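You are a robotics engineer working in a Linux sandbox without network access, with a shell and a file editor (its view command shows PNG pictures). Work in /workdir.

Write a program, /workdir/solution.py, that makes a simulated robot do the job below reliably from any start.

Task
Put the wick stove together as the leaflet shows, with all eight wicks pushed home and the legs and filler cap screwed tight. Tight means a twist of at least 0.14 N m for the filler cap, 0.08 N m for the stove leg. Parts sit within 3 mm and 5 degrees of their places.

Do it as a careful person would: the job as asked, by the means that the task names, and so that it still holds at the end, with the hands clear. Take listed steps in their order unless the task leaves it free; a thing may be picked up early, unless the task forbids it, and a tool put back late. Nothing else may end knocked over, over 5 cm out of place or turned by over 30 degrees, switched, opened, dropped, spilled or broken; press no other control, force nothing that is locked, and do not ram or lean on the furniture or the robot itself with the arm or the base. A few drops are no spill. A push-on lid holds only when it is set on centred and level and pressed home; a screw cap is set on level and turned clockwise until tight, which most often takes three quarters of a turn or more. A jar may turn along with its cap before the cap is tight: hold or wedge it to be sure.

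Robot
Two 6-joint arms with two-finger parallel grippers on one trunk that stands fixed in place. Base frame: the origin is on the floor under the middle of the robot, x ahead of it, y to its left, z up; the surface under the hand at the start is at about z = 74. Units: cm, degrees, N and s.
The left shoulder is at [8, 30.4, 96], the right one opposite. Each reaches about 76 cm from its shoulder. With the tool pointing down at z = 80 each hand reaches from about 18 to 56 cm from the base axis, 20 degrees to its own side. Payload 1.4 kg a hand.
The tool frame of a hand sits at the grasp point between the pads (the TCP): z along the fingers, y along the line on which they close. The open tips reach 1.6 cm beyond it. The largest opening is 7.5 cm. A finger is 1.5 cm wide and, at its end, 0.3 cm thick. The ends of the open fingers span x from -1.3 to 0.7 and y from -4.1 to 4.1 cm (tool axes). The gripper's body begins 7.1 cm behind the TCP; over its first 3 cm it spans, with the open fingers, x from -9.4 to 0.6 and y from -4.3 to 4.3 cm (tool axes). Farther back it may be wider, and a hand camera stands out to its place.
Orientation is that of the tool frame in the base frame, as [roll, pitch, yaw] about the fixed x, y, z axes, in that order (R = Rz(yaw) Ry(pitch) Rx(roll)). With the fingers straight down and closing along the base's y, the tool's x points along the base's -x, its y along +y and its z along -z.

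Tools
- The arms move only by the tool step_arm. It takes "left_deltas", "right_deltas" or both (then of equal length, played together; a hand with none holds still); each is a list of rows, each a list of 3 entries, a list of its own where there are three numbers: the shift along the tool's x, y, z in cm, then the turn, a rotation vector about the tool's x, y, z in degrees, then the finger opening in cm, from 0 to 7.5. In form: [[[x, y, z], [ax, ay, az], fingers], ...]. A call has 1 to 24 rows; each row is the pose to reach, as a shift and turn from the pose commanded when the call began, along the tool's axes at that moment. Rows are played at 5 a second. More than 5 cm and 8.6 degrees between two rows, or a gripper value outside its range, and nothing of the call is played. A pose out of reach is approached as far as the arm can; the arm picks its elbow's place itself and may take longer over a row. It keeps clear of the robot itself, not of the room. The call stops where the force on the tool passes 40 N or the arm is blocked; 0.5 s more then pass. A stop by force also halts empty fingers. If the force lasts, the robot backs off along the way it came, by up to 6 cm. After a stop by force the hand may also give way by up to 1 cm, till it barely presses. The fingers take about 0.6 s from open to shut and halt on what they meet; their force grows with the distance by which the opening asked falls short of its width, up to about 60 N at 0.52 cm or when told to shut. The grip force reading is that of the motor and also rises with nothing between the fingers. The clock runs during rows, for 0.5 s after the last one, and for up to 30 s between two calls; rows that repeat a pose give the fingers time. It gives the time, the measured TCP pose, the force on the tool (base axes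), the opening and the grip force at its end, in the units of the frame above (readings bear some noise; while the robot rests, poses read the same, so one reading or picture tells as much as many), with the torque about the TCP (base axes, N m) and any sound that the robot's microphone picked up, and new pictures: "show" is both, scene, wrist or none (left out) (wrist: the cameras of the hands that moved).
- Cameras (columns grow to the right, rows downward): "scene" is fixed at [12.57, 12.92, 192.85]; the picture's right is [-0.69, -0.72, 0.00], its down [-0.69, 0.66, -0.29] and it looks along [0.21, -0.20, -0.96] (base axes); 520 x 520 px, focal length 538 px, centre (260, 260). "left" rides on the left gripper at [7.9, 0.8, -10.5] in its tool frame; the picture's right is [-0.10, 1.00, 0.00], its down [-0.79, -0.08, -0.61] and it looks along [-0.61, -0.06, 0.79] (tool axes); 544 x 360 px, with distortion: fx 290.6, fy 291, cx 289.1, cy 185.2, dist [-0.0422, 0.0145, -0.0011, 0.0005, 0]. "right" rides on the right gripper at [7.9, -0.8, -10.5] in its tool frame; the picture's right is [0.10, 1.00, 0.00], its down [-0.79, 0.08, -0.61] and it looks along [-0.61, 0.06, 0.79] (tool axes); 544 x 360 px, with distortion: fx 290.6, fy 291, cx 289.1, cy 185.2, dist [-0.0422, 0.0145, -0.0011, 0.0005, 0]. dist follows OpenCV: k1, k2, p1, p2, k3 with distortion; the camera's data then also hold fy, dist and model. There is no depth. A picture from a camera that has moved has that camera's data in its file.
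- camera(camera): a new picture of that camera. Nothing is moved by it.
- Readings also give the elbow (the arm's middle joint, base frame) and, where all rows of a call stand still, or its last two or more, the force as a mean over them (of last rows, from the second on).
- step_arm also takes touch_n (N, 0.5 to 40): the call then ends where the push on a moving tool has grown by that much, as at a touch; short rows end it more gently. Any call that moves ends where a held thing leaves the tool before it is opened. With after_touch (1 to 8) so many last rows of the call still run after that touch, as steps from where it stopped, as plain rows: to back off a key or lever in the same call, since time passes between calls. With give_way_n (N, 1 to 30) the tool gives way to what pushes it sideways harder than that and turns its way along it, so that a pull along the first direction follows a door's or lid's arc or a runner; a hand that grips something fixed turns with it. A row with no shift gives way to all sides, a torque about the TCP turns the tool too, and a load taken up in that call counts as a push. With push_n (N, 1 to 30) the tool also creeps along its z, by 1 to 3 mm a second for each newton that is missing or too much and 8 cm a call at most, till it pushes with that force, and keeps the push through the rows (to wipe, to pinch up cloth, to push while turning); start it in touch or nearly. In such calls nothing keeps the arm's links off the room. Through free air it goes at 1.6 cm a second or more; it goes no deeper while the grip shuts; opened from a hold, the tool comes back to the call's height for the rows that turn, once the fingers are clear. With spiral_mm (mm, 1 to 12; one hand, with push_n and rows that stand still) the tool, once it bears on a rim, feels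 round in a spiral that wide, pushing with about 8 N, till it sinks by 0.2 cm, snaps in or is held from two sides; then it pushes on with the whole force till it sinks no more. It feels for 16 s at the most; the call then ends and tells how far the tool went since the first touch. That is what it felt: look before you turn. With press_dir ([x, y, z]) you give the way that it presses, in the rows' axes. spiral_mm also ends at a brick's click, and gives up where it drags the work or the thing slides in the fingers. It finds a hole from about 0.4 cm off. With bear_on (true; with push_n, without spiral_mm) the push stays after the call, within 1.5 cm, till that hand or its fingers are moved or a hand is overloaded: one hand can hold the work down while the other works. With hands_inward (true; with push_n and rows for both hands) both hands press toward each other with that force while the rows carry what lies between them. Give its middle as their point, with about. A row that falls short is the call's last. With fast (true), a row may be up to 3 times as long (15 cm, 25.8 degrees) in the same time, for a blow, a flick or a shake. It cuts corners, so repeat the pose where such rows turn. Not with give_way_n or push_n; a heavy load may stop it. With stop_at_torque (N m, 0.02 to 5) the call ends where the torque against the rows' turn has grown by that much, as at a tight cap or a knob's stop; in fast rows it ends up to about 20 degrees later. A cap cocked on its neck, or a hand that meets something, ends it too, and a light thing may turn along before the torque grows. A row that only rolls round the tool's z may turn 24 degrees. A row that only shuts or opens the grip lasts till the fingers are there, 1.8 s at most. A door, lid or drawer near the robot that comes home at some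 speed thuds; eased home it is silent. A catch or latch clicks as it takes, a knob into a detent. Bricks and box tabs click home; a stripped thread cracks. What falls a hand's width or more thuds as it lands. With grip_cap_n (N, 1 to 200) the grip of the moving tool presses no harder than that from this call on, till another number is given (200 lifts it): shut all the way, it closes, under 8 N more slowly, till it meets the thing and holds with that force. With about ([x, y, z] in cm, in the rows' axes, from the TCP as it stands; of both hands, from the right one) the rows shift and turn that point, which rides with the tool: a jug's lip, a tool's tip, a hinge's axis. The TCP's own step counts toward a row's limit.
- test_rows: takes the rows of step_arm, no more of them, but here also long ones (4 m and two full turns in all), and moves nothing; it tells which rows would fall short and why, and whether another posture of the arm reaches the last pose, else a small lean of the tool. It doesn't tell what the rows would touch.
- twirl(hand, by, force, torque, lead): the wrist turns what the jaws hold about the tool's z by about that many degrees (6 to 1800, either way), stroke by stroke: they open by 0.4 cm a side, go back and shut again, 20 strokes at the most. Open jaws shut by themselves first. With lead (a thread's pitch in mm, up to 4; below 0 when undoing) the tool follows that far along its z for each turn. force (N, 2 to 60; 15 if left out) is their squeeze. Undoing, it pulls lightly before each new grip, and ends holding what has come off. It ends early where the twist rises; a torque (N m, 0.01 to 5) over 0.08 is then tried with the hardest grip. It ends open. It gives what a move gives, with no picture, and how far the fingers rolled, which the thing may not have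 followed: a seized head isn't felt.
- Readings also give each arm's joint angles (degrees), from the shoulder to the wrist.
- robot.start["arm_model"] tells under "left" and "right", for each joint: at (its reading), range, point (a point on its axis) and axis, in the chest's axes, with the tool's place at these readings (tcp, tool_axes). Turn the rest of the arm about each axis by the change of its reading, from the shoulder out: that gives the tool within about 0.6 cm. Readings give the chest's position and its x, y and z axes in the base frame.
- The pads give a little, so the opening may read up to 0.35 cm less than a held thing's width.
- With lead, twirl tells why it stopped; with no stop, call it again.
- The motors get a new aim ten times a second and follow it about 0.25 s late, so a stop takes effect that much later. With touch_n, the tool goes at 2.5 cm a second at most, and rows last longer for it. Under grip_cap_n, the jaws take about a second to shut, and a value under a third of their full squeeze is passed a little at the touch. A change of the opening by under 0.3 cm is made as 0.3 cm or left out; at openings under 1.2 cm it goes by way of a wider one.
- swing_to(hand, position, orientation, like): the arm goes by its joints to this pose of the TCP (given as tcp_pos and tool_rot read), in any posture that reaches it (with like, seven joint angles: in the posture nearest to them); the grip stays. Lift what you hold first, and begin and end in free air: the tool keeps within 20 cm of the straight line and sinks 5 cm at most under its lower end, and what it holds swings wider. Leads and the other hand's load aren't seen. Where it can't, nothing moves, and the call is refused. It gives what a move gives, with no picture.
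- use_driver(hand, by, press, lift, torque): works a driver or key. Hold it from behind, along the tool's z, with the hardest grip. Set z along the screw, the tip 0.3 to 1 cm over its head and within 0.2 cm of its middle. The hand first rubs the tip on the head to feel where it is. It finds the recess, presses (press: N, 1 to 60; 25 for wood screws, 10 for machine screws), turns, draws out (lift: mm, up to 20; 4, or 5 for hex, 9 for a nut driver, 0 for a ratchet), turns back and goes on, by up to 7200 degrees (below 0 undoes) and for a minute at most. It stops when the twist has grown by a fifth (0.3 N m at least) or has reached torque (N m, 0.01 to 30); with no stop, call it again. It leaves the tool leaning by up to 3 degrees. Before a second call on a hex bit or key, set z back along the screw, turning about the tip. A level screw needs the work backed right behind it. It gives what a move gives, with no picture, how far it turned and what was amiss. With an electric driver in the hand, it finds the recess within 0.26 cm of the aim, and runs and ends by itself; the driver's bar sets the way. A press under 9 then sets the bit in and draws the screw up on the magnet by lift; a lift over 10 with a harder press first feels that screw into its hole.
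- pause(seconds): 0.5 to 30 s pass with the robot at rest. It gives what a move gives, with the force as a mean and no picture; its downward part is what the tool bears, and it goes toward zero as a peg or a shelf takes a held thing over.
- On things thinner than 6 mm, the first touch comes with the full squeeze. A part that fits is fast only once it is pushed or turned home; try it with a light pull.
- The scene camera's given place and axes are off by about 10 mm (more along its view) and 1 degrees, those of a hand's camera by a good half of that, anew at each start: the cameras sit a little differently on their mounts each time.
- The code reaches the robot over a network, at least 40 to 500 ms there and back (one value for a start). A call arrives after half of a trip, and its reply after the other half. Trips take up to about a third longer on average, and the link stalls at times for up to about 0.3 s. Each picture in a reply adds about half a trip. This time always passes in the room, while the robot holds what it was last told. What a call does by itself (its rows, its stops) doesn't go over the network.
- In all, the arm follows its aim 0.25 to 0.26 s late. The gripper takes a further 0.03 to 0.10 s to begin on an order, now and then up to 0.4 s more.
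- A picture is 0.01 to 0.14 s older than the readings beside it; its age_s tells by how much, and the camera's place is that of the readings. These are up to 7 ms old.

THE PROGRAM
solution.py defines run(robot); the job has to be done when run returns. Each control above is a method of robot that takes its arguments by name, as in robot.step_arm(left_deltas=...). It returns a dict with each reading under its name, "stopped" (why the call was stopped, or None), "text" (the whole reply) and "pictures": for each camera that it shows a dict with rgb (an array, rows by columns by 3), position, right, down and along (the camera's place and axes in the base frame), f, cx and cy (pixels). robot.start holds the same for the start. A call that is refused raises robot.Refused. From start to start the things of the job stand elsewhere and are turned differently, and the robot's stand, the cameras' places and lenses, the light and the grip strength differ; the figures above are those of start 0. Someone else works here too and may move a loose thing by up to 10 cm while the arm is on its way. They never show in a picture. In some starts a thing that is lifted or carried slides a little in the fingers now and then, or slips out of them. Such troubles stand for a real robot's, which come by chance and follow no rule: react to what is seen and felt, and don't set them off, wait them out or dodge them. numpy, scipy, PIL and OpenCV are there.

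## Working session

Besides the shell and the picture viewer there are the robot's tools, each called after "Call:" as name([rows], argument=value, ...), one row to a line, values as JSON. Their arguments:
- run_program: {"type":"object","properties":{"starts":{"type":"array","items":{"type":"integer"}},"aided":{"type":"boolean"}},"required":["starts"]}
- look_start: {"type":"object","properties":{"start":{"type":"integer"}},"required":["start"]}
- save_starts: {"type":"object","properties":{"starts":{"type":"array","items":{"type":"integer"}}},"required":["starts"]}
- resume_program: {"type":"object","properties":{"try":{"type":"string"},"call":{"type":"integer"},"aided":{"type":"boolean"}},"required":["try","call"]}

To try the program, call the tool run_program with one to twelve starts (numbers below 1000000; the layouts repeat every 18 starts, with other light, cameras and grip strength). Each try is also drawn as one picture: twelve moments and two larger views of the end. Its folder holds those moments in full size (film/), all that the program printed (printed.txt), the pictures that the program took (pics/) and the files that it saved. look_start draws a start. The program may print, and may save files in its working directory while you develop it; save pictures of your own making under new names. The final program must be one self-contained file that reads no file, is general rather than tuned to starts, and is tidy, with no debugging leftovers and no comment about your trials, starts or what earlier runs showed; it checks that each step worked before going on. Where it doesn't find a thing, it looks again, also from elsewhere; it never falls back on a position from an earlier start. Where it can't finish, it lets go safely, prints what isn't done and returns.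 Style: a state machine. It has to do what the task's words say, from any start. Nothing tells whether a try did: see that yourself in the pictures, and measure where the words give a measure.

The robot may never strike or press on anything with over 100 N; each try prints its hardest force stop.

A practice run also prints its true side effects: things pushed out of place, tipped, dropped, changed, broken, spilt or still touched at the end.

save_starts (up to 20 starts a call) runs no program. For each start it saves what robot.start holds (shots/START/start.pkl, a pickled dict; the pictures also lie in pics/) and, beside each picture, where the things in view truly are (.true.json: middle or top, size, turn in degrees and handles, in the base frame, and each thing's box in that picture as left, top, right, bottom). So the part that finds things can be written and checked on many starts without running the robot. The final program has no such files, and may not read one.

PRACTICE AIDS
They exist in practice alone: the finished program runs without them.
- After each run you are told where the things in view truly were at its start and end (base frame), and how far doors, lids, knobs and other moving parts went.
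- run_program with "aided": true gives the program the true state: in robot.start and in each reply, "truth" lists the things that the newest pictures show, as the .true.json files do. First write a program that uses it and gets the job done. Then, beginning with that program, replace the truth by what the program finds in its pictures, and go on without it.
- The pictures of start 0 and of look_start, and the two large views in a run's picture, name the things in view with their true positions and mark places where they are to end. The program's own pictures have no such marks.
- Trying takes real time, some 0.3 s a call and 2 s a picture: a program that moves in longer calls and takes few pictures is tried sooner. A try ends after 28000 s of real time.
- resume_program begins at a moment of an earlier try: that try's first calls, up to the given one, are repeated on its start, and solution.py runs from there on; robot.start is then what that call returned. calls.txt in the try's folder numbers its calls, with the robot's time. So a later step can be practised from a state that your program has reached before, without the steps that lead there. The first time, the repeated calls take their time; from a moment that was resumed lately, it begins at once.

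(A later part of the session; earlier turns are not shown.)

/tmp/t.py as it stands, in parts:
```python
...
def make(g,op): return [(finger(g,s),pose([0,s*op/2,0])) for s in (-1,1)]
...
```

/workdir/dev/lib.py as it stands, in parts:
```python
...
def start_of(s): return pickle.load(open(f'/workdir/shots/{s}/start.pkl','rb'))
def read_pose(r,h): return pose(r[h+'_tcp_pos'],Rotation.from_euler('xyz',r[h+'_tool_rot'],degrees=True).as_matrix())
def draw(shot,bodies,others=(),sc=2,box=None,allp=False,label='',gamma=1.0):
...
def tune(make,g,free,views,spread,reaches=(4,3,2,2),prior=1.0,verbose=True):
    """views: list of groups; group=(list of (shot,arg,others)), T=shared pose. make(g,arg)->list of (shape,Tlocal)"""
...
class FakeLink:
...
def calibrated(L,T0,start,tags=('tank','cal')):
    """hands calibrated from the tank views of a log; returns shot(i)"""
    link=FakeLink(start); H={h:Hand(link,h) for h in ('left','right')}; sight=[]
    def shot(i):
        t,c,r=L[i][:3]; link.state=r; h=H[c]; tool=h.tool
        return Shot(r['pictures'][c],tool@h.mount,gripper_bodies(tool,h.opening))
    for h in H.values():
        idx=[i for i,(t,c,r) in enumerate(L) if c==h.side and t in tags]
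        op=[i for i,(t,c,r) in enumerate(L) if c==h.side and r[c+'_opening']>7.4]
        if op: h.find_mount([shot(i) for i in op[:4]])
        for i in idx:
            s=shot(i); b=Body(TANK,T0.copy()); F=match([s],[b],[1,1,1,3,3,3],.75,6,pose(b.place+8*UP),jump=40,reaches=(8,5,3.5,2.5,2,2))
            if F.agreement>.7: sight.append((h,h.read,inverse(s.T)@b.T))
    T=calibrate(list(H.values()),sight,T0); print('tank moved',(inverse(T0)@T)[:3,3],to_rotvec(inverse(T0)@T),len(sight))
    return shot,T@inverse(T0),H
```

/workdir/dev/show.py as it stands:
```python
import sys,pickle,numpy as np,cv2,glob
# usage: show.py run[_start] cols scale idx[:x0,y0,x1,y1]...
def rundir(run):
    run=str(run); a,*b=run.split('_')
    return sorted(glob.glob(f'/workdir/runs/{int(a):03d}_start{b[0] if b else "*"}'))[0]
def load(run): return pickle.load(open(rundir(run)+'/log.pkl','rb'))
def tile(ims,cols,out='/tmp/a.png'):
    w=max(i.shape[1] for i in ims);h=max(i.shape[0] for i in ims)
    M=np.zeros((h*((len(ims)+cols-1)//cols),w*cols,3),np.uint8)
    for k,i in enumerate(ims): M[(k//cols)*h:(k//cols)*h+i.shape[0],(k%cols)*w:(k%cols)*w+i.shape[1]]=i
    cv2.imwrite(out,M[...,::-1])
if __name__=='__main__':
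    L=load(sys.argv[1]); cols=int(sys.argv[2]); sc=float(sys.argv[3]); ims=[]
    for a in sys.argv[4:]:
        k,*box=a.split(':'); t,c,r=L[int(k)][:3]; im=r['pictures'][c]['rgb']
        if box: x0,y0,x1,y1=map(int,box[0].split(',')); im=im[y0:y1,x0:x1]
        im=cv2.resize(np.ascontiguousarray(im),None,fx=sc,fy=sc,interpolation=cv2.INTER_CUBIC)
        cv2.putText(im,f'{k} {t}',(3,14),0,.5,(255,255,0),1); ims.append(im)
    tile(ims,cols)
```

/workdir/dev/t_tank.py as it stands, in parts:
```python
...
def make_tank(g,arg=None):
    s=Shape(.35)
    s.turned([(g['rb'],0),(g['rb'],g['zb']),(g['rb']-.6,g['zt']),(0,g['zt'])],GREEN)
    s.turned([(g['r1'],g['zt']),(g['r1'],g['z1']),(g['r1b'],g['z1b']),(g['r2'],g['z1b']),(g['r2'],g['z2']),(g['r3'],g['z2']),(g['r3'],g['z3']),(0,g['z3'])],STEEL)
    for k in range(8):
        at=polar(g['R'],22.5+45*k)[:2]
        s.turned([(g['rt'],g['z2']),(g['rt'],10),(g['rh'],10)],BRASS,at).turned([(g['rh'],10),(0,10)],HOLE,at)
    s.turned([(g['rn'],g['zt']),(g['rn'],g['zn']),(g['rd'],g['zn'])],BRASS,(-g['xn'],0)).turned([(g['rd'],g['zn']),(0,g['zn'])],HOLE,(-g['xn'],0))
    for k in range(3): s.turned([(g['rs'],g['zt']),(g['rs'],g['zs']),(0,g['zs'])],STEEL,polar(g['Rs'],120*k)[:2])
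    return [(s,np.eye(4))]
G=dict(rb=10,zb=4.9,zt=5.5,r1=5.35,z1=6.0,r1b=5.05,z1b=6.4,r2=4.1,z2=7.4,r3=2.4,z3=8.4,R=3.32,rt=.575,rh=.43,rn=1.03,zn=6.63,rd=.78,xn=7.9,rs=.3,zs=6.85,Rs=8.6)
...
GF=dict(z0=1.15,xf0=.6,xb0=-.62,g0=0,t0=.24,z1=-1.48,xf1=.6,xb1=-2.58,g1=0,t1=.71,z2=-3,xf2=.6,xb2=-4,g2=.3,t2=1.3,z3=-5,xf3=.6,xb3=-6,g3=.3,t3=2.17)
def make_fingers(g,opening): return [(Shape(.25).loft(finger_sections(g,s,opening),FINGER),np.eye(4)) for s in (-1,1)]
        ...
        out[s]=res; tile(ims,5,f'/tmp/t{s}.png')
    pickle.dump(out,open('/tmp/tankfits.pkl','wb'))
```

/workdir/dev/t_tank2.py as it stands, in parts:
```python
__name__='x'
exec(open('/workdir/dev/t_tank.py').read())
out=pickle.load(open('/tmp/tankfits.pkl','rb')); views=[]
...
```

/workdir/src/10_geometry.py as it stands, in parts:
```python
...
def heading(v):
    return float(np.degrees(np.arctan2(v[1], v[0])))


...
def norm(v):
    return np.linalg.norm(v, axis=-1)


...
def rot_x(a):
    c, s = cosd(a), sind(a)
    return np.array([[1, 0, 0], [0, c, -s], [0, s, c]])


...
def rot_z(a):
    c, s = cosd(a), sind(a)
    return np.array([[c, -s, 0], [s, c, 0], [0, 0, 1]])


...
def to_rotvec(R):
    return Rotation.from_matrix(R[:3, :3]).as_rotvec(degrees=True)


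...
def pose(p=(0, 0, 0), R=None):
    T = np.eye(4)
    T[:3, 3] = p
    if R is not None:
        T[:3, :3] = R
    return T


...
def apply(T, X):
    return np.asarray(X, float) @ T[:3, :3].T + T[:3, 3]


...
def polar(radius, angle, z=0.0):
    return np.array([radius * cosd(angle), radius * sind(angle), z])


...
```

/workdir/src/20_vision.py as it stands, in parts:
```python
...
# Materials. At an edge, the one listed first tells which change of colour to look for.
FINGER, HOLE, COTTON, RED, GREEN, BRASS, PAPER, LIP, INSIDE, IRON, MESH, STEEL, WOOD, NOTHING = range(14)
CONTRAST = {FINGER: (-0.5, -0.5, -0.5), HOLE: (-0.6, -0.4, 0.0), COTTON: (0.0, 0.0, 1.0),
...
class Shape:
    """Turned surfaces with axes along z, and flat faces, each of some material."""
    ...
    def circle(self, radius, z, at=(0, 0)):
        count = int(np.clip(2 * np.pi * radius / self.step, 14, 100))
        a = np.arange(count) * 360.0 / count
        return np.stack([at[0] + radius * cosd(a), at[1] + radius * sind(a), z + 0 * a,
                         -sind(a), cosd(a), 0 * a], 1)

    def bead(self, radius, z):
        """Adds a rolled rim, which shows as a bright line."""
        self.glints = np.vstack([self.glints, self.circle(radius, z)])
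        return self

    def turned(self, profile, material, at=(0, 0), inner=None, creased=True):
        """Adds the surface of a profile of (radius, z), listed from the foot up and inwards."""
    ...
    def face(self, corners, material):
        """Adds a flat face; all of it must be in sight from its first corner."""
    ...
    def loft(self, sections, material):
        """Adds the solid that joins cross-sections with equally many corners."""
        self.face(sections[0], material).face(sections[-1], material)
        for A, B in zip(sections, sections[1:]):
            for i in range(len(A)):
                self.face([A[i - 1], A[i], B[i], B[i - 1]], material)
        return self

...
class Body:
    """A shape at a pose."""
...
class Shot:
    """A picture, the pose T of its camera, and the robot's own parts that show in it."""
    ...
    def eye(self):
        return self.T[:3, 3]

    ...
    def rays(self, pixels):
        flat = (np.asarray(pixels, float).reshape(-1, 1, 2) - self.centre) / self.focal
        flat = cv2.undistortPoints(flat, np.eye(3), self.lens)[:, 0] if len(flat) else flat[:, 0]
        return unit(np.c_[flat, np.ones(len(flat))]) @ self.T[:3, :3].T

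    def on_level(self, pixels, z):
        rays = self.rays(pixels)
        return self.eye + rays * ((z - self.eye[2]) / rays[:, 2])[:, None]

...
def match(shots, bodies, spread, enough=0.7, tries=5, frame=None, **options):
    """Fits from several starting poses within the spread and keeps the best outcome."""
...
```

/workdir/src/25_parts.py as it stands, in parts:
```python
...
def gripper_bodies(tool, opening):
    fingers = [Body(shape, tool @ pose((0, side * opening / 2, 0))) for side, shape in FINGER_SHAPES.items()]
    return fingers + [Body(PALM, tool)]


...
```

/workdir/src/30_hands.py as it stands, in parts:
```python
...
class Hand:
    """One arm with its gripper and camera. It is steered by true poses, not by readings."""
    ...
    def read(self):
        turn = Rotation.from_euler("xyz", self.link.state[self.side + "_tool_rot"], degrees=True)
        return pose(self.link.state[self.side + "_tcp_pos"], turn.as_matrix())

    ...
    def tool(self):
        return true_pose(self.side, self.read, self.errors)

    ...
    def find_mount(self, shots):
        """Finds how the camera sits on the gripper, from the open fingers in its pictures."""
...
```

```bash
cd /workdir && cat > dev/t_parts2.py <<'E'
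exec(open('/workdir/dev/lib.py').read())
S,P=pickle.load(open('/tmp/r4.pkl','rb'))
def ring(g,a=None):
    s=Shape(.4).turned([(g['ri'],0),(10.4,0),(10.4,g['tp']),(g['ro'],g['tp']),(g['ro'],g['h']),(g['ri'],g['h']),(g['ri'],0)],IRON)
    for k in range(3):
        s.turned([(g['rh'],g['tp']+.01),(0,g['tp']+.01)],LIP,polar(g['Rh'],120*k))
        T=pose(R=rot_z(60+120*k))
        s.box((g['a0'],-g['w0'],g['tp']),(g['b0'],g['w0'],g['hs']),IRON,T)
        s.face(apply(T,[(g['a1'],-g['w1'],g['hs']+.01),(g['b1'],-g['w1'],g['hs']+.01),(g['b1'],g['w1'],g['hs']+.01),(g['a1'],g['w1'],g['hs']+.01)]),HOLE)
    return [(s,np.eye(4))]
def sleeve(g,a=None):
    s=Shape(.3).turned([(g['r'],0),(g['r'],g['h'])],MESH,creased=False).bead(g['rb'],g['h']); s.creases=s.circle(g['r'],0)
    return [(s,np.eye(4))]
def casing(g,a=None):
    return [(Shape(.4).turned([(g['r'],0),(g['r'],g['h'])],RED,inner=INSIDE).bead(g['rb'],g['hb']),np.eye(4))]
def spreader(g,a=None):
    return [(Shape(.2).turned([(g['rp'],0),(g['rp'],g['z0']),(2.9,g['z0']),(2.9,g['z1']),(g['rk'],g['z1']),(g['rk'],2.6),(0,2.6)],BRASS),np.eye(4))]
def go(make,g,free,name,idx,spread,others=(),jump=15,sc=2,box=(300,230),reaches=(4,3,2,2),shared=False,allp=False):
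    views=[]
    for i in idx:
        b=Body(make(g)[0][0],P[name].copy() if isinstance(name,str) else name.copy()); F=match([S[i]],[b],spread,.7,4,jump=jump,others=others); print(i,'%.2f'%F.agreement,F.points,b.place,to_rotvec(b.T))
        views.append(dict(T=b.T,shots=[(S[i],None,others)]))
    if shared: views=[dict(T=views[0]['T'],shots=sum([v['shots'] for v in views],[]))]
    g=tune(make,g,free,views,spread,reaches=reaches,prior=.2)
    for v in views: print(v['T'][:3,3])
    return [draw(sh,[Body(make(g)[0][0],v['T'])],others,sc=sc,box=box,gamma=.7,allp=allp) for v in views for sh,_,_ in v['shots']]
if __name__=='__main__':
    ims=go(ring,dict(ri=5.65,ro=5.95,tp=.4,h=1.6,rh=.35,Rh=8.68,a0=6.3,b0=10.2,w0=.75,hs=1.4,a1=6.55,b1=9.95,w1=.5),['ri','ro','tp','rh','Rh','a0','b0','w0','hs','a1','b1','w1'],'top ring',range(11,17),[.5,.5,.2,.5,.5,2],box=(320,220),allp=True)
    tile(ims,3)
    ims=go(sleeve,dict(r=4.3,rb=4.3,h=9.8),['r','rb'],'wide pierced sleeve',[27,28,29,33],[.5,.5,.1,.3,.3,.01],box=(200,200),sc=2.4)
    ims+=go(sleeve,dict(r=2.6,rb=2.6,h=7),['r','rb'],'narrow pierced sleeve',[39,40,41],[.5,.5,.1,.3,.3,.01],box=(200,200),sc=2.4)
    ims+=go(casing,dict(r=5.55,rb=5.65,h=12.5,hb=12.3),['r','rb','hb'],'burner casing',[30,31],[.5,.5,.3,5,5,.01],box=(200,200),sc=2.4)
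    ims+=go(spreader,dict(rp=2.3,z0=.6,z1=.8,rk=.6),['z0','z1','rk'],'flame spreader',[32,33,34],[.5,.5,.1,.3,.3,.01],box=(100,100),sc=4.8,allp=True)
    tile(ims,4,'/tmp/b.png')
E
python3 dev/t_parts2.py
```

```text
11 0.56 253 [42.93 28.57 76.06] [-0.27 -0.05 -2.65]
12 0.59 220 [42.85 28.62 76.14] [-0.37  0.1  -2.76]
13 0.48 220 [43.03 28.42 76.1 ] [ 0.1  -0.03 -2.53]
14 0.69 234 [43.07 28.38 76.05] [ 0.61  0.09 -1.81]
15 0.65 229 [43.15 28.52 76.09] [ 0.4   0.17 -1.93]
16 0.54 251 [42.91 28.5  76.01] [ 0.62 -0.32 -1.47]
4 med 0.65 {'ri': 5.66, 'ro': 5.95, 'tp': 0.38, 'rh': 0.22, 'Rh': 8.69, 'a0': 6.3, 'b0': 10.18, 'w0': 0.75, 'hs': 1.35, 'a1': 6.6, 'b1': 9.95, 'w1': 0.49}
3 med 0.52 {'ri': 5.67, 'ro': 5.95, 'tp': 0.37, 'rh': 0.15, 'Rh': 8.69, 'a0': 6.3, 'b0': 10.18, 'w0': 0.76, 'hs': 1.33, 'a1': 6.68, 'b1': 9.94, 'w1': 0.49}
2 med 0.46 {'ri': 5.67, 'ro': 5.95, 'tp': 0.38, 'rh': 0.09, 'Rh': 8.68, 'a0': 6.3, 'b0': 10.18, 'w0': 0.76, 'hs': 1.33, 'a1': 6.74, 'b1': 9.94, 'w1': 0.49}
2 med 0.42 {'ri': 5.66, 'ro': 5.95, 'tp': 0.39, 'rh': 0.04, 'Rh': 8.66, 'a0': 6.3, 'b0': 10.18, 'w0': 0.76, 'hs': 1.34, 'a1': 6.77, 'b1': 9.94, 'w1': 0.49}
[42.93 28.57 76.06]
[42.87 28.61 76.16]
[43.06 28.37 76.1 ]
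[43.07 28.38 76.08]
[43.12 28.53 76.14]
[42.93 28.5  76.02]
27 0.53 230 [ 47.34 -19.8   75.26] [ -0.2   -0.21 -80.2 ]
28 0.71 192 [ 47.34 -19.73  75.08] [  0.51  -0.59 -80.21]
29 0.54 217 [ 47.43 -19.75  75.18] [ -0.23  -0.5  -80.21]
33 0.66 196 [ 47.63 -19.7   74.99] [  0.65  -0.63 -80.2 ]
4 med 0.82 {'r': 4.27, 'rb': 4.33}
3 med 0.50 {'r': 4.26, 'rb': 4.35}
2 med 0.43 {'r': 4.26, 'rb': 4.35}
2 med 0.42 {'r': 4.25, 'rb': 4.35}
[ 47.3  -19.83  75.29]
[ 47.38 -19.74  75.13]
[ 47.4  -19.8   75.17]
[ 47.55 -19.72  75.05]
39 0.54 141 [24.33 -0.35 73.98] [  -0.1    -0.23 -158.21]
40 0.67 125 [24.5   0.08 73.85] [   0.69    0.27 -158.21]
41 0.55 128 [24.46 -0.42 74.01] [  -0.33    0.07 -158.21]
4 med 0.47 {'r': 2.55, 'rb': 2.62}
3 med 0.39 {'r': 2.53, 'rb': 2.62}
2 med 0.37 {'r': 2.52, 'rb': 2.62}
2 med 0.37 {'r': 2.51, 'rb': 2.61}
[24.33 -0.36 73.96]
[24.5   0.01 73.87]
[24.46 -0.45 73.99]
30 0.78 193 [ 54.29 -40.65  74.51] [ 5.41  0.3  34.76]
31 0.69 217 [ 53.91 -40.67  74.8 ] [ 5.07  1.58 34.55]
4 med 0.36 {'r': 5.51, 'rb': 5.57, 'hb': 12.61}
3 med 0.43 {'r': 5.5, 'rb': 5.55, 'hb': 12.68}
2 med 0.29 {'r': 5.49, 'rb': 5.54, 'hb': 12.69}
2 med 0.28 {'r': 5.49, 'rb': 5.55, 'hb': 12.69}
[ 54.07 -40.59  74.65]
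[ 53.85 -40.54  74.94]
32 1.00 97 [ 35.55 -23.74  75.04] [ 0.01 -0.    0.79]
33 0.61 95 [ 35.72 -23.66  74.97] [-0.11 -0.26  0.79]
34 1.00 95 [ 35.6  -23.76  75.12] [-0.19 -0.01  0.79]
4 med 0.10 {'z0': 0.62, 'z1': 0.82, 'rk': 0.53}
3 med 0.09 {'z0': 0.62, 'z1': 0.82, 'rk': 0.49}
2 med 0.09 {'z0': 0.61, 'z1': 0.81, 'rk': 0.46}
2 med 0.08 {'z0': 0.61, 'z1': 0.81, 'rk': 0.44}
[ 35.54 -23.74  75.04]
[ 35.72 -23.66  74.96]
[ 35.59 -23.75  75.13]
```

View /tmp/a.png

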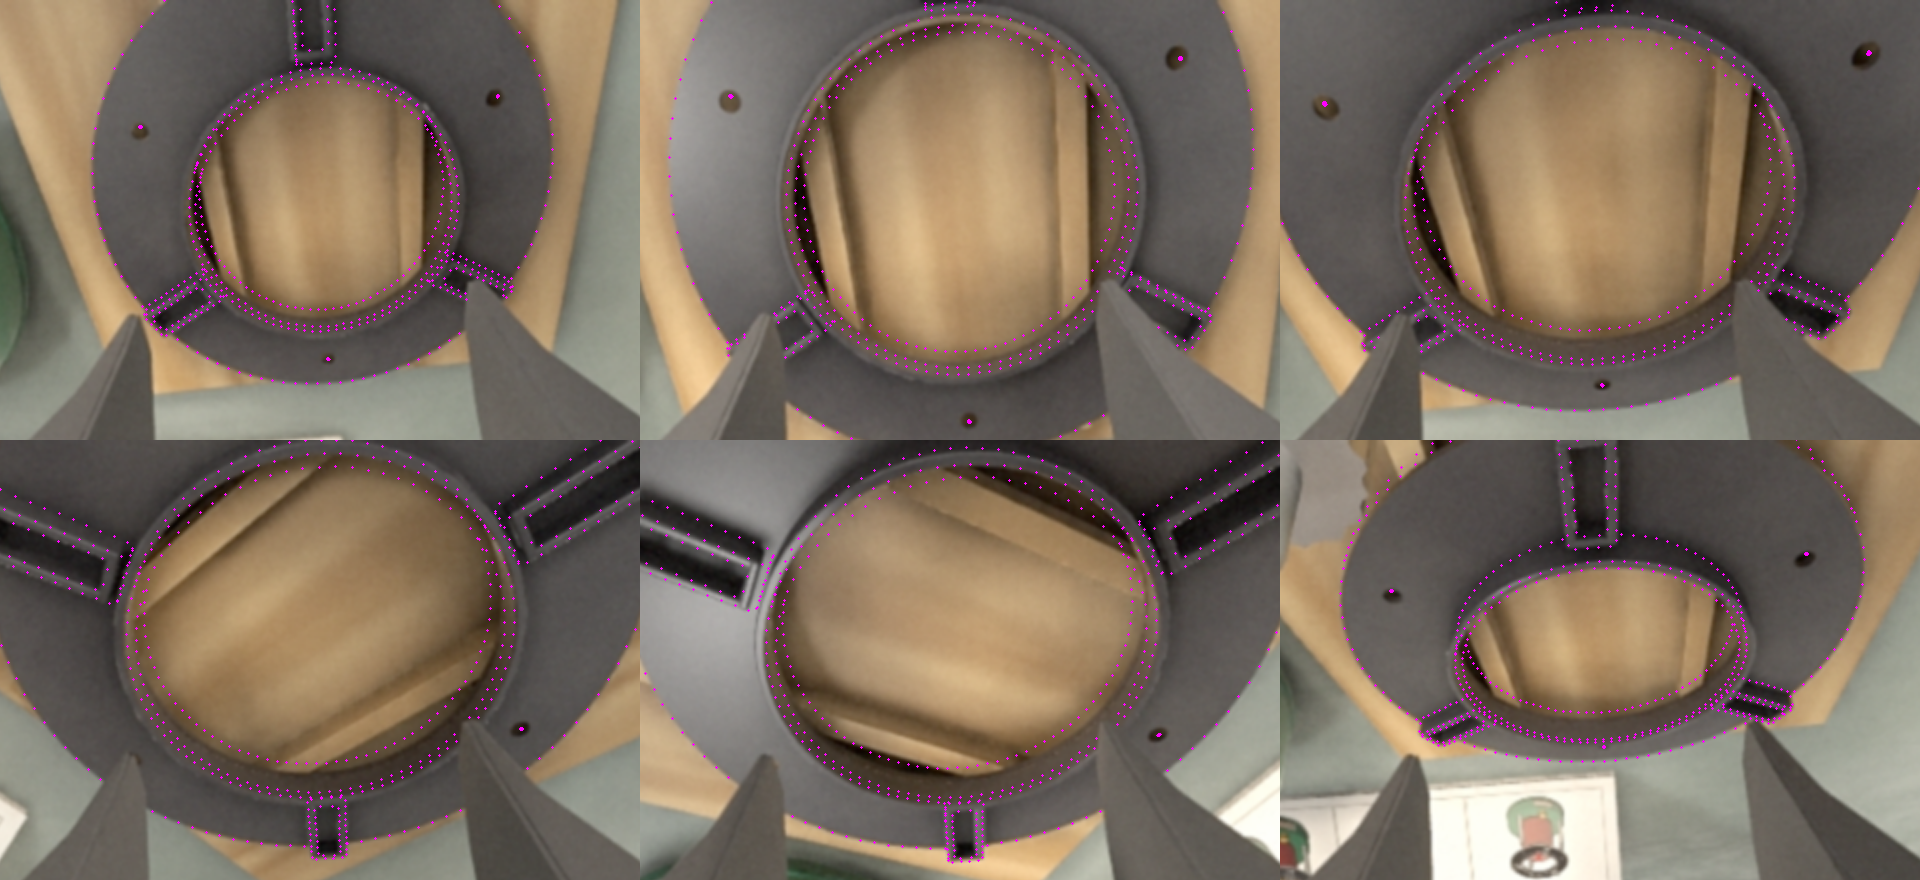

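View /tmp/b.png

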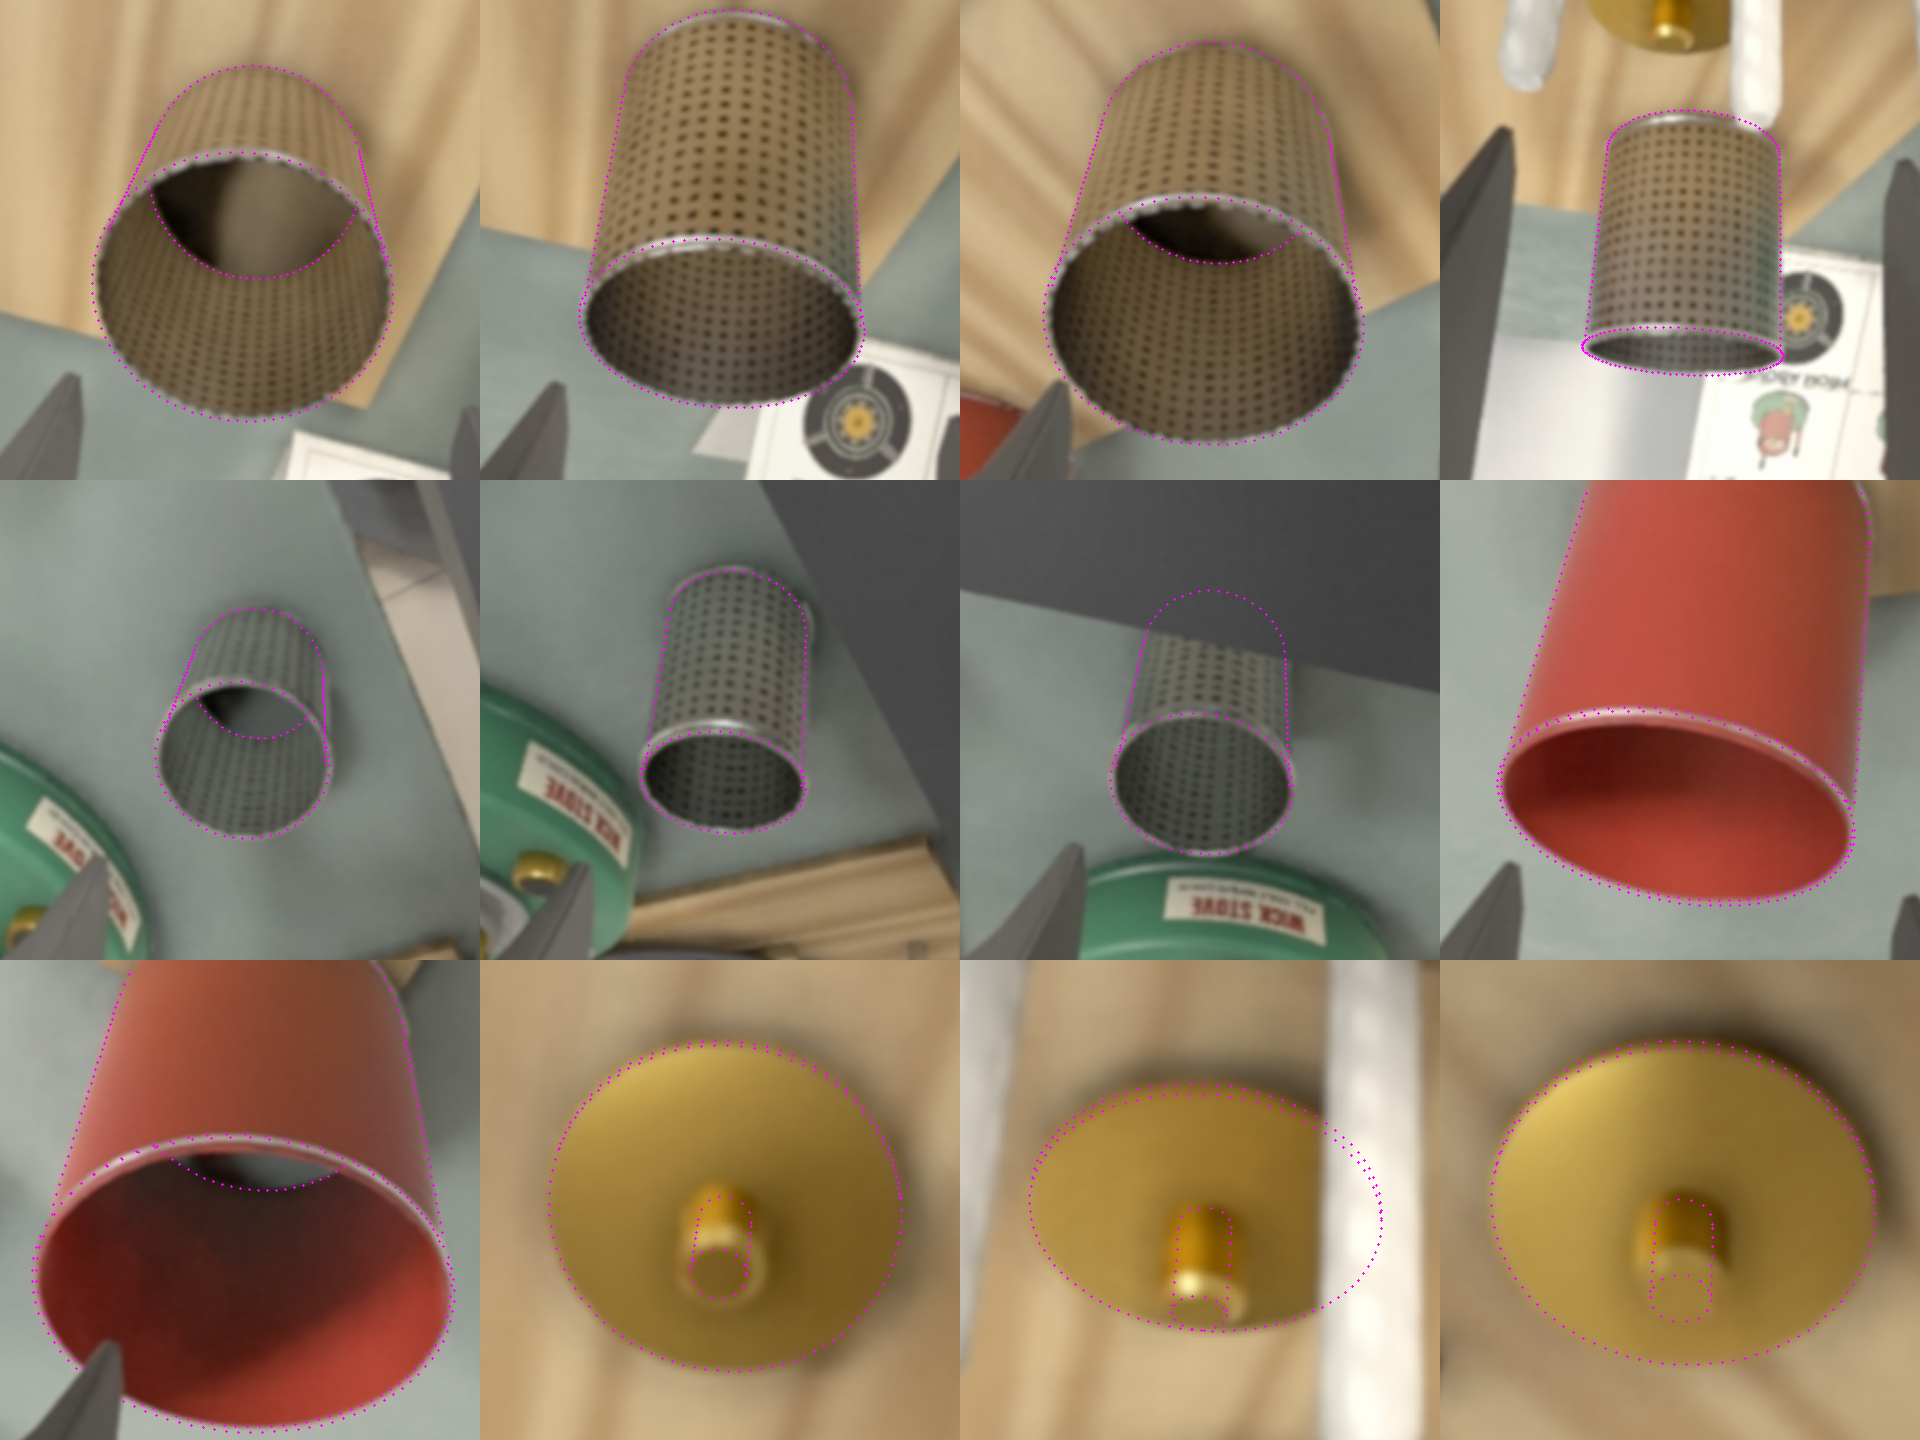

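```bash
cd /workdir && sed -i 's/^FINGER, HOLE, COTTON, RED, GREEN, BRASS, PAPER, LIP, INSIDE, IRON, MESH, STEEL, WOOD, NOTHING = range(14)/(FINGER, HOLE, COTTON, RED, GREEN, BRASS, PAPER, LIP, BORE, INSIDE, IRON, MESH, STEEL, WOOD,\n NOTHING) = range(15)/' src/20_vision.py && cat > dev/t_parts3.py <<'E'
__name__='x'
exec(open('/workdir/dev/t_parts2.py').read().replace("g['tp']+.01)],LIP","g['tp']+.01)],BORE"))
ims=go(ring,dict(ri=6.0,ro=6.3,tp=.4,h=1.6,rh=.35,Rh=8.68,a0=6.5,b0=10.2,w0=.75,hs=1.35,a1=6.77,b1=9.95,w1=.5),['ri','ro','tp','rh','Rh','a0','b0','w0','hs','a1','b1','w1'],'top ring',range(11,17),[.5,.5,.2,.5,.5,2],box=(320,220),allp=True)[3:]
def tri(obs):
    A=np.zeros((3,3));b=np.zeros(3)
    for i,px in obs:
        d=S[i].rays([px])[0]; M=np.eye(3)-np.outer(d,d); A+=M; b+=M@S[i].eye
    return np.linalg.solve(A,b)
tops=[tri([(17,(190+x/3.9,(y-604)/3.9)),(19,(190+(u-936)/3.9,10+(v-604)/3.9))]) for (x,y),(u,v) in [((154,1027),(1170,1215)),((422,1046),(1327,1098)),((683,1067),(1528,932))]]
print(tops, S[17].on_level([(190+x/3.9,(y-604)/3.9) for x,y in [(228,845),(418,860),(606,878)]],75))
def leg(g,a=None):
    s=Shape(.3).turned([(g['r'],0),(g['r'],g['zk']),(g['rk'],g['zk']),(g['rk'],g['h'])],STEEL).turned([(g['rk'],g['h']),(g['rp'],g['h'])],LIP).turned([(g['rp'],g['h']),(g['rp'],g['hp']),(0,g['hp'])],BORE)
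    return [(s,np.eye(4))]
for t in tops[1:2]: ims+=go(leg,dict(r=.6,zk=13,rk=.7,h=t[2]-75,rp=.22,hp=t[2]-74.2),['r','rk','h','rp','hp'],pose([t[0],t[1],75]),[17,18,19],[.3,.3,.1,.2,.2,.01],box=(160,110),sc=4,jump=4,allp=True)
def cap(g,a=None): return [(Shape(.2).turned([(g['r'],0),(g['r'],g['h']),(0,g['h'])],BRASS),np.eye(4))]
c=S[18].on_level([((1763-1306)/1.2,(588-432)/1.2)],75)[0]
ims+=go(cap,dict(r=1.4,h=1.3),['r','h'],pose([c[0],c[1],74]),[17,18],[.3,.3,.1,.2,.2,.01],box=(80,55),sc=8,jump=10,allp=True)
tile(ims,3)
E
python3 dev/t_parts3.py; python3 dev/show.py 5 3 3.5 0:200,20,380,150 1:200,20,380,150 2:200,20,380,150 4:200,20,380,150 5:200,20,380,150 7:200,20,380,150; cp /tmp/a.png /tmp/b.png;  python3 dev/t_parts3.py >/dev/null
```

```text
11 0.77 258 [43.03 28.49 76.05] [ 0.63  0.38 -1.98]
12 0.73 227 [42.92 28.54 76.12] [ 0.44  0.5  -2.08]
13 0.80 224 [43.13 28.36 76.11] [ 0.53  0.36 -1.87]
14 0.77 237 [43.08 28.38 76.08] [ 0.67  0.14 -1.81]
15 0.71 235 [43.15 28.52 76.13] [ 0.59  0.28 -1.93]
16 0.85 256 [43.08 28.49 76.06] [ 0.58  0.56 -1.4 ]
4 med 0.48 {'ri': 6.02, 'ro': 6.33, 'tp': 0.34, 'rh': 0.34, 'Rh': 8.62, 'a0': 6.5, 'b0': 10.22, 'w0': 0.76, 'hs': 1.22, 'a1': 6.83, 'b1': 9.98, 'w1': 0.49}
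3 med 0.22 {'ri': 6.03, 'ro': 6.33, 'tp': 0.33, 'rh': 0.35, 'Rh': 8.61, 'a0': 6.5, 'b0': 10.23, 'w0': 0.76, 'hs': 1.19, 'a1': 6.85, 'b1': 9.98, 'w1': 0.49}
2 med 0.17 {'ri': 6.03, 'ro': 6.33, 'tp': 0.33, 'rh': 0.35, 'Rh': 8.61, 'a0': 6.5, 'b0': 10.23, 'w0': 0.76, 'hs': 1.19, 'a1': 6.86, 'b1': 9.98, 'w1': 0.49}
2 med 0.17 {'ri': 6.03, 'ro': 6.33, 'tp': 0.33, 'rh': 0.35, 'Rh': 8.61, 'a0': 6.5, 'b0': 10.23, 'w0': 0.76, 'hs': 1.19, 'a1': 6.86, 'b1': 9.98, 'w1': 0.49}
[43.03 28.48 76.12]
[42.89 28.51 76.22]
[43.12 28.33 76.18]
[43.1  28.39 76.16]
[43.16 28.5  76.2 ]
[43.04 28.48 76.14]
[array([25.5 , 26.43, 87.1 ]), array([25.18, 32.38, 87.89]), array([25.15, 38.19, 87.84])] [[24.95 26.79 75.  ]
 [24.91 32.6  75.  ]
 [24.94 38.47 75.  ]]
17 0.73 116 [24.99 32.49 75.02] [0.15 0.07 0.  ]
18 0.68 121 [25.22 32.13 75.05] [0.02 0.1  0.01]
19 0.71 120 [25.03 32.5  75.06] [ 0.22 -0.13  0.  ]
4 med 0.78 {'r': 0.64, 'rk': 0.74, 'h': 12.97, 'rp': 0.2, 'hp': 13.81}
3 med 0.58 {'r': 0.65, 'rk': 0.74, 'h': 13.01, 'rp': 0.18, 'hp': 13.89}
2 med 0.50 {'r': 0.67, 'rk': 0.76, 'h': 13.0, 'rp': 0.19, 'hp': 13.8}
2 med 0.50 {'r': 0.67, 'rk': 0.76, 'h': 13.03, 'rp': 0.18, 'hp': 13.9}
[25.   32.47 75.03]
[25.18 32.14 75.  ]
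[24.95 32.63 75.07]
17 0.98 56 [21.77 48.12 74.03] [-0.01 -0.   -0.  ]
18 1.00 53 [21.95 47.8  74.1 ] [ 0.02  0.   -0.  ]
4 med 0.53 {'r': 1.46, 'h': 1.29}
3 med 0.36 {'r': 1.48, 'h': 1.22}
2 med 0.37 {'r': 1.48, 'h': 1.2}
2 med 0.38 {'r': 1.48, 'h': 1.19}
[21.77 48.11 74.  ]
[21.96 47.85 74.14]
```

View /tmp/a.png

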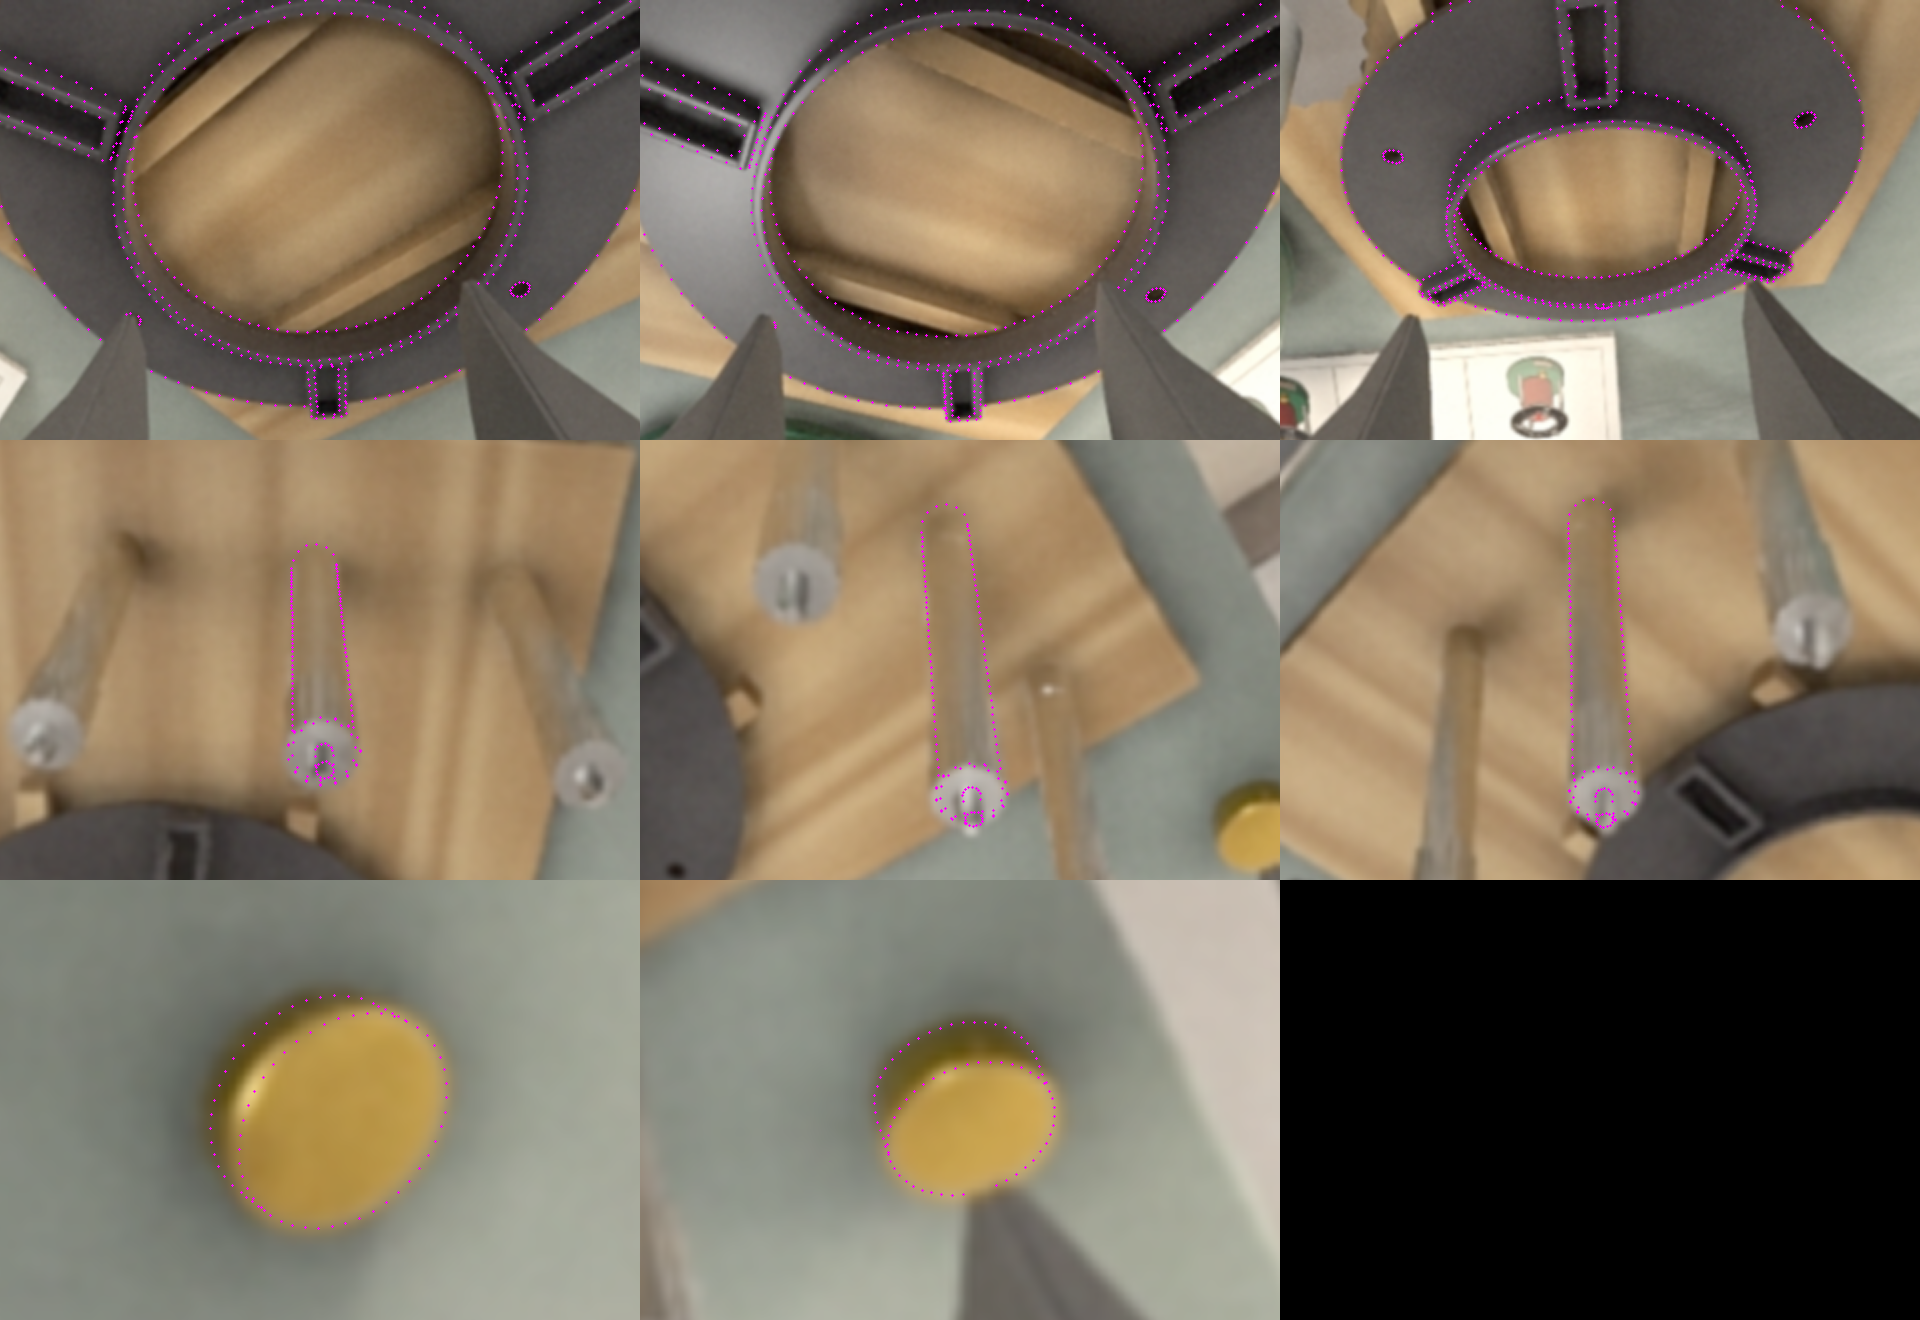

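View /tmp/b.png

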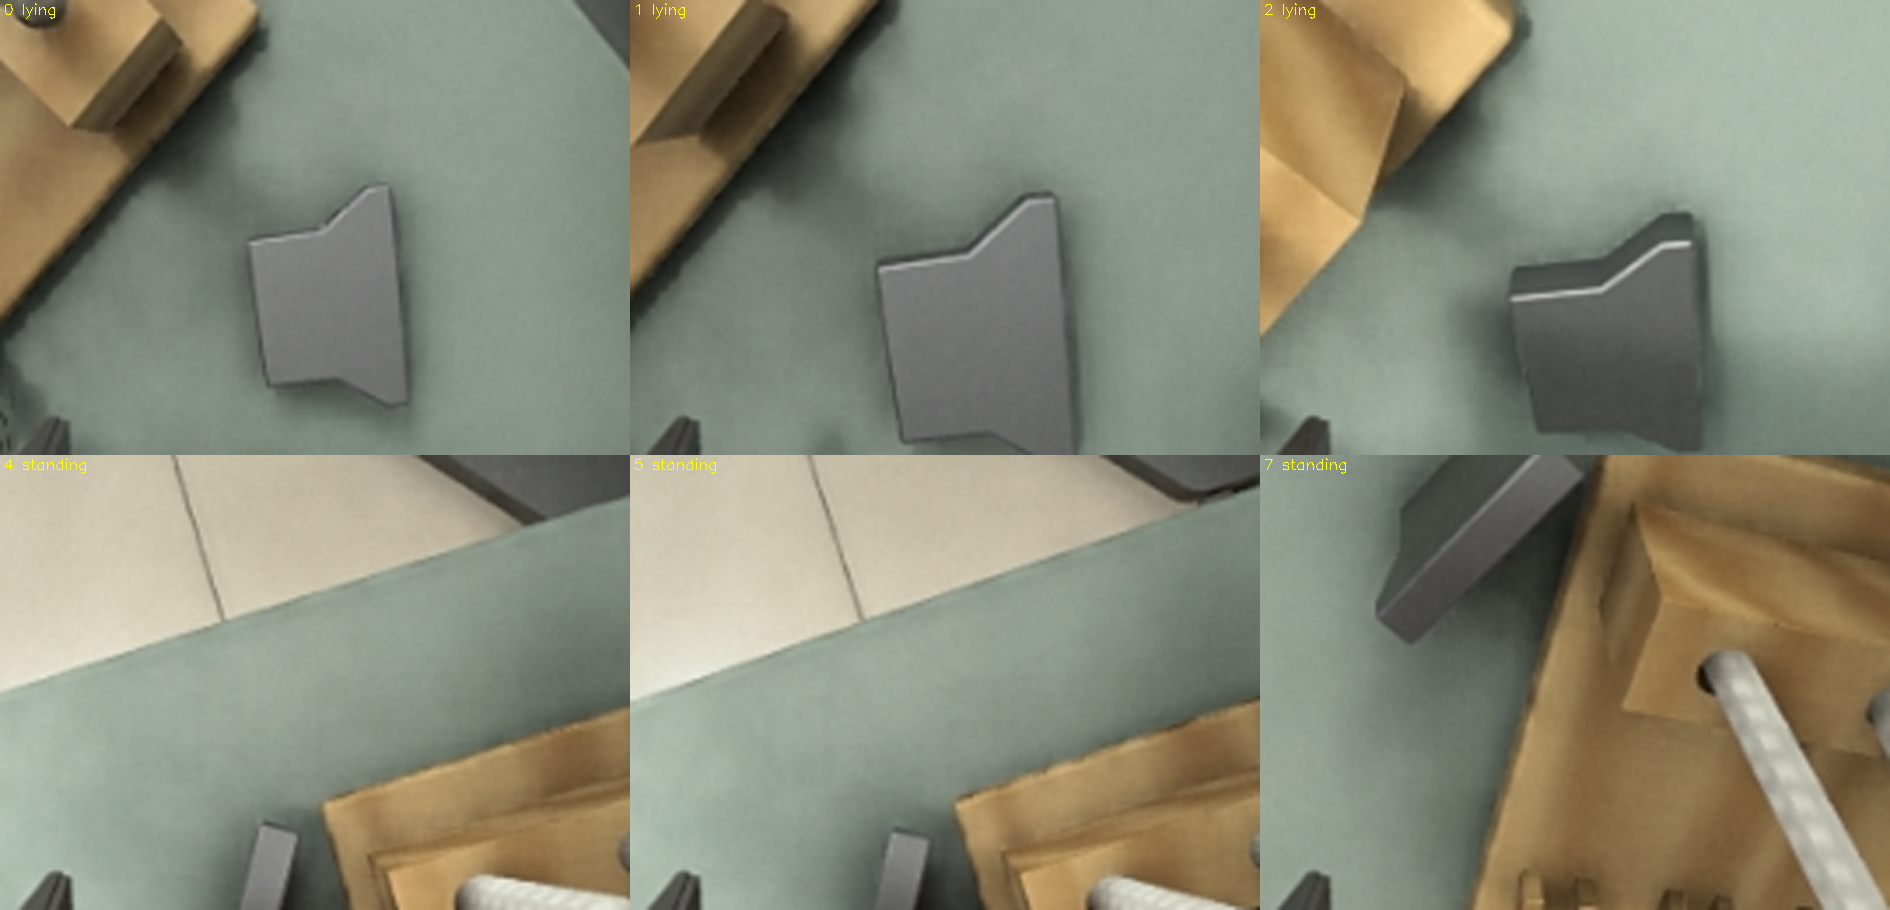

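```bash
cd /workdir && cat > dev/t_tank3.py <<'E'
__name__='x'
exec(open('/workdir/dev/t_tank.py').read().replace("[(g['rb'],0),","[(g['rb0'],g['z0']),"))
out=pickle.load(open('/tmp/tankfits.pkl','rb')); views=[]
for s in out:
    L=load(f'6_{s}')
    for i,t,c,T,a in out[s]:
        if t=='cal' and a>.74:
            r=L[i][2]; tool=read_pose(r,c)
            sh=Shot(r['pictures'][c],None,[Body(f,tool) for f,_ in make_fingers(GF,r[c+'_opening']+.0)])
            views.append(dict(T=T,shots=[(sh,None,[])]))
views=views[1::2]
G.update(rb0=10,z0=0,zb=5.2,zt=5.6,z1=6.2,r2=3.92,z2=7.5,R=3.36,rh=.39,rn=1.05,xn=7.92,rs=.31,zs=6.8)
g=tune(make_tank,dict(G),['rb','rb0','z0','zb','zt','r1','z1','z2','R','rt','rh','rn','zn','rd','xn','rs','zs','z3','r3'],views,[1,1,1,3,3,3],reaches=(3,2,2,2,2,2))
ims=[draw(v['shots'][0][0],[Body(make_tank(g)[0][0],v['T'])],sc=3.2,box=(300,200),gamma=.7,allp=True) for v in (views[7],views[8],views[1],views[-3])]
tile(ims,2)
E
python3 dev/t_tank3.py | tail -2
cat > dev/t_rest.py <<'E'
exec(open('/workdir/dev/lib.py').read())
L=load(5); st=start_of(3); link=FakeLink(st); h=Hand(link,'right')
def shot(i):
    t,c,r=L[i][:3]; link.state=r; tool=h.tool
    return Shot(r['pictures'][c],tool@h.mount,gripper_bodies(tool,h.opening))
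h.find_mount([shot(i) for i in range(4)])
def rest(g,a=None):
    prof=[(g['w'],g['z1']),(g['W'],g['z2']),(g['W'],g['h']),(-g['W'],g['h']),(-g['W'],g['z2']),(-g['w'],g['z1']),(-g['w'],0),(g['w'],0)]
    return [(Shape(.25).loft([[(x,y,z) for x,z in prof] for y in (-g['t'],g['t'])],IRON),np.eye(4))]
g=dict(w=1.45,W=2.2,z1=1.55,z2=2.55,h=3.,t=.45); views=[]
for i,(a,b) in [(0,((258,312),(398,295))),(1,((891-630,352),(1066-630,335))),(2,((1523-1260,365),(1697-1260,345)))]:
    s=shot(i); px=np.array([a,b])/3.5+(200,20)
    for z in np.arange(72,78,.05):
        A,B=s.on_level(px,z)
        if norm(A-B)<3: break
    T=pose(A-.45*UP,rot_z(heading(B-A)+90)@rot_x(90)); b=Body(rest(g)[0][0],T); F=match([s],[b],[.3,.3,.5,1,1,3],jump=6); print(F.agreement)
    views.append(dict(T=b.T,shots=[(s,None,[])]))
g=tune(rest,g,['w','z1','z2','h','t'],views,[.3,.3,.5,1,1,3],prior=.2,reaches=(3,2,2,2))
tile([draw(v['shots'][0][0],[Body(rest(g)[0][0],v['T'])],sc=6,box=(100,100),allp=True) for v in views],3,'/tmp/b.png')
E
python3 dev/t_rest.py
```

```text
2 med 0.35 {'rb': 9.92, 'rb0': 10.08, 'z0': 0.53, 'zb': 5.26, 'zt': 5.64, 'r1': 5.3, 'z1': 6.24, 'z2': 7.5, 'R': 3.36, 'rt': 0.57, 'rh': 0.36, 'rn': 1.05, 'zn': 6.67, 'rd': 0.78, 'xn': 7.92, 'rs': 0.32, 'zs': 6.79, 'z3': 8.41, 'r3': 2.29}
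2 med 0.35 {'rb': 9.92, 'rb0': 10.08, 'z0': 0.54, 'zb': 5.26, 'zt': 5.64, 'r1': 5.28, 'z1': 6.25, 'z2': 7.5, 'R': 3.36, 'rt': 0.57, 'rh': 0.36, 'rn': 1.05, 'zn': 6.67, 'rd': 0.78, 'xn': 7.92, 'rs': 0.32, 'zs': 6.79, 'z3': 8.41, 'r3': 2.29}
0.6231884057971014
0.7246376811594203
0.6811594202898551
3 med 0.53 {'w': 1.48, 'z1': 1.5, 'z2': 2.51, 'h': 3.04, 't': 0.42}
2 med 0.39 {'w': 1.5, 'z1': 1.48, 'z2': 2.48, 'h': 3.06, 't': 0.41}
2 med 0.34 {'w': 1.51, 'z1': 1.48, 'z2': 2.46, 'h': 3.06, 't': 0.4}
2 med 0.31 {'w': 1.51, 'z1': 1.48, 'z2': 2.44, 'h': 3.06, 't': 0.4}
```

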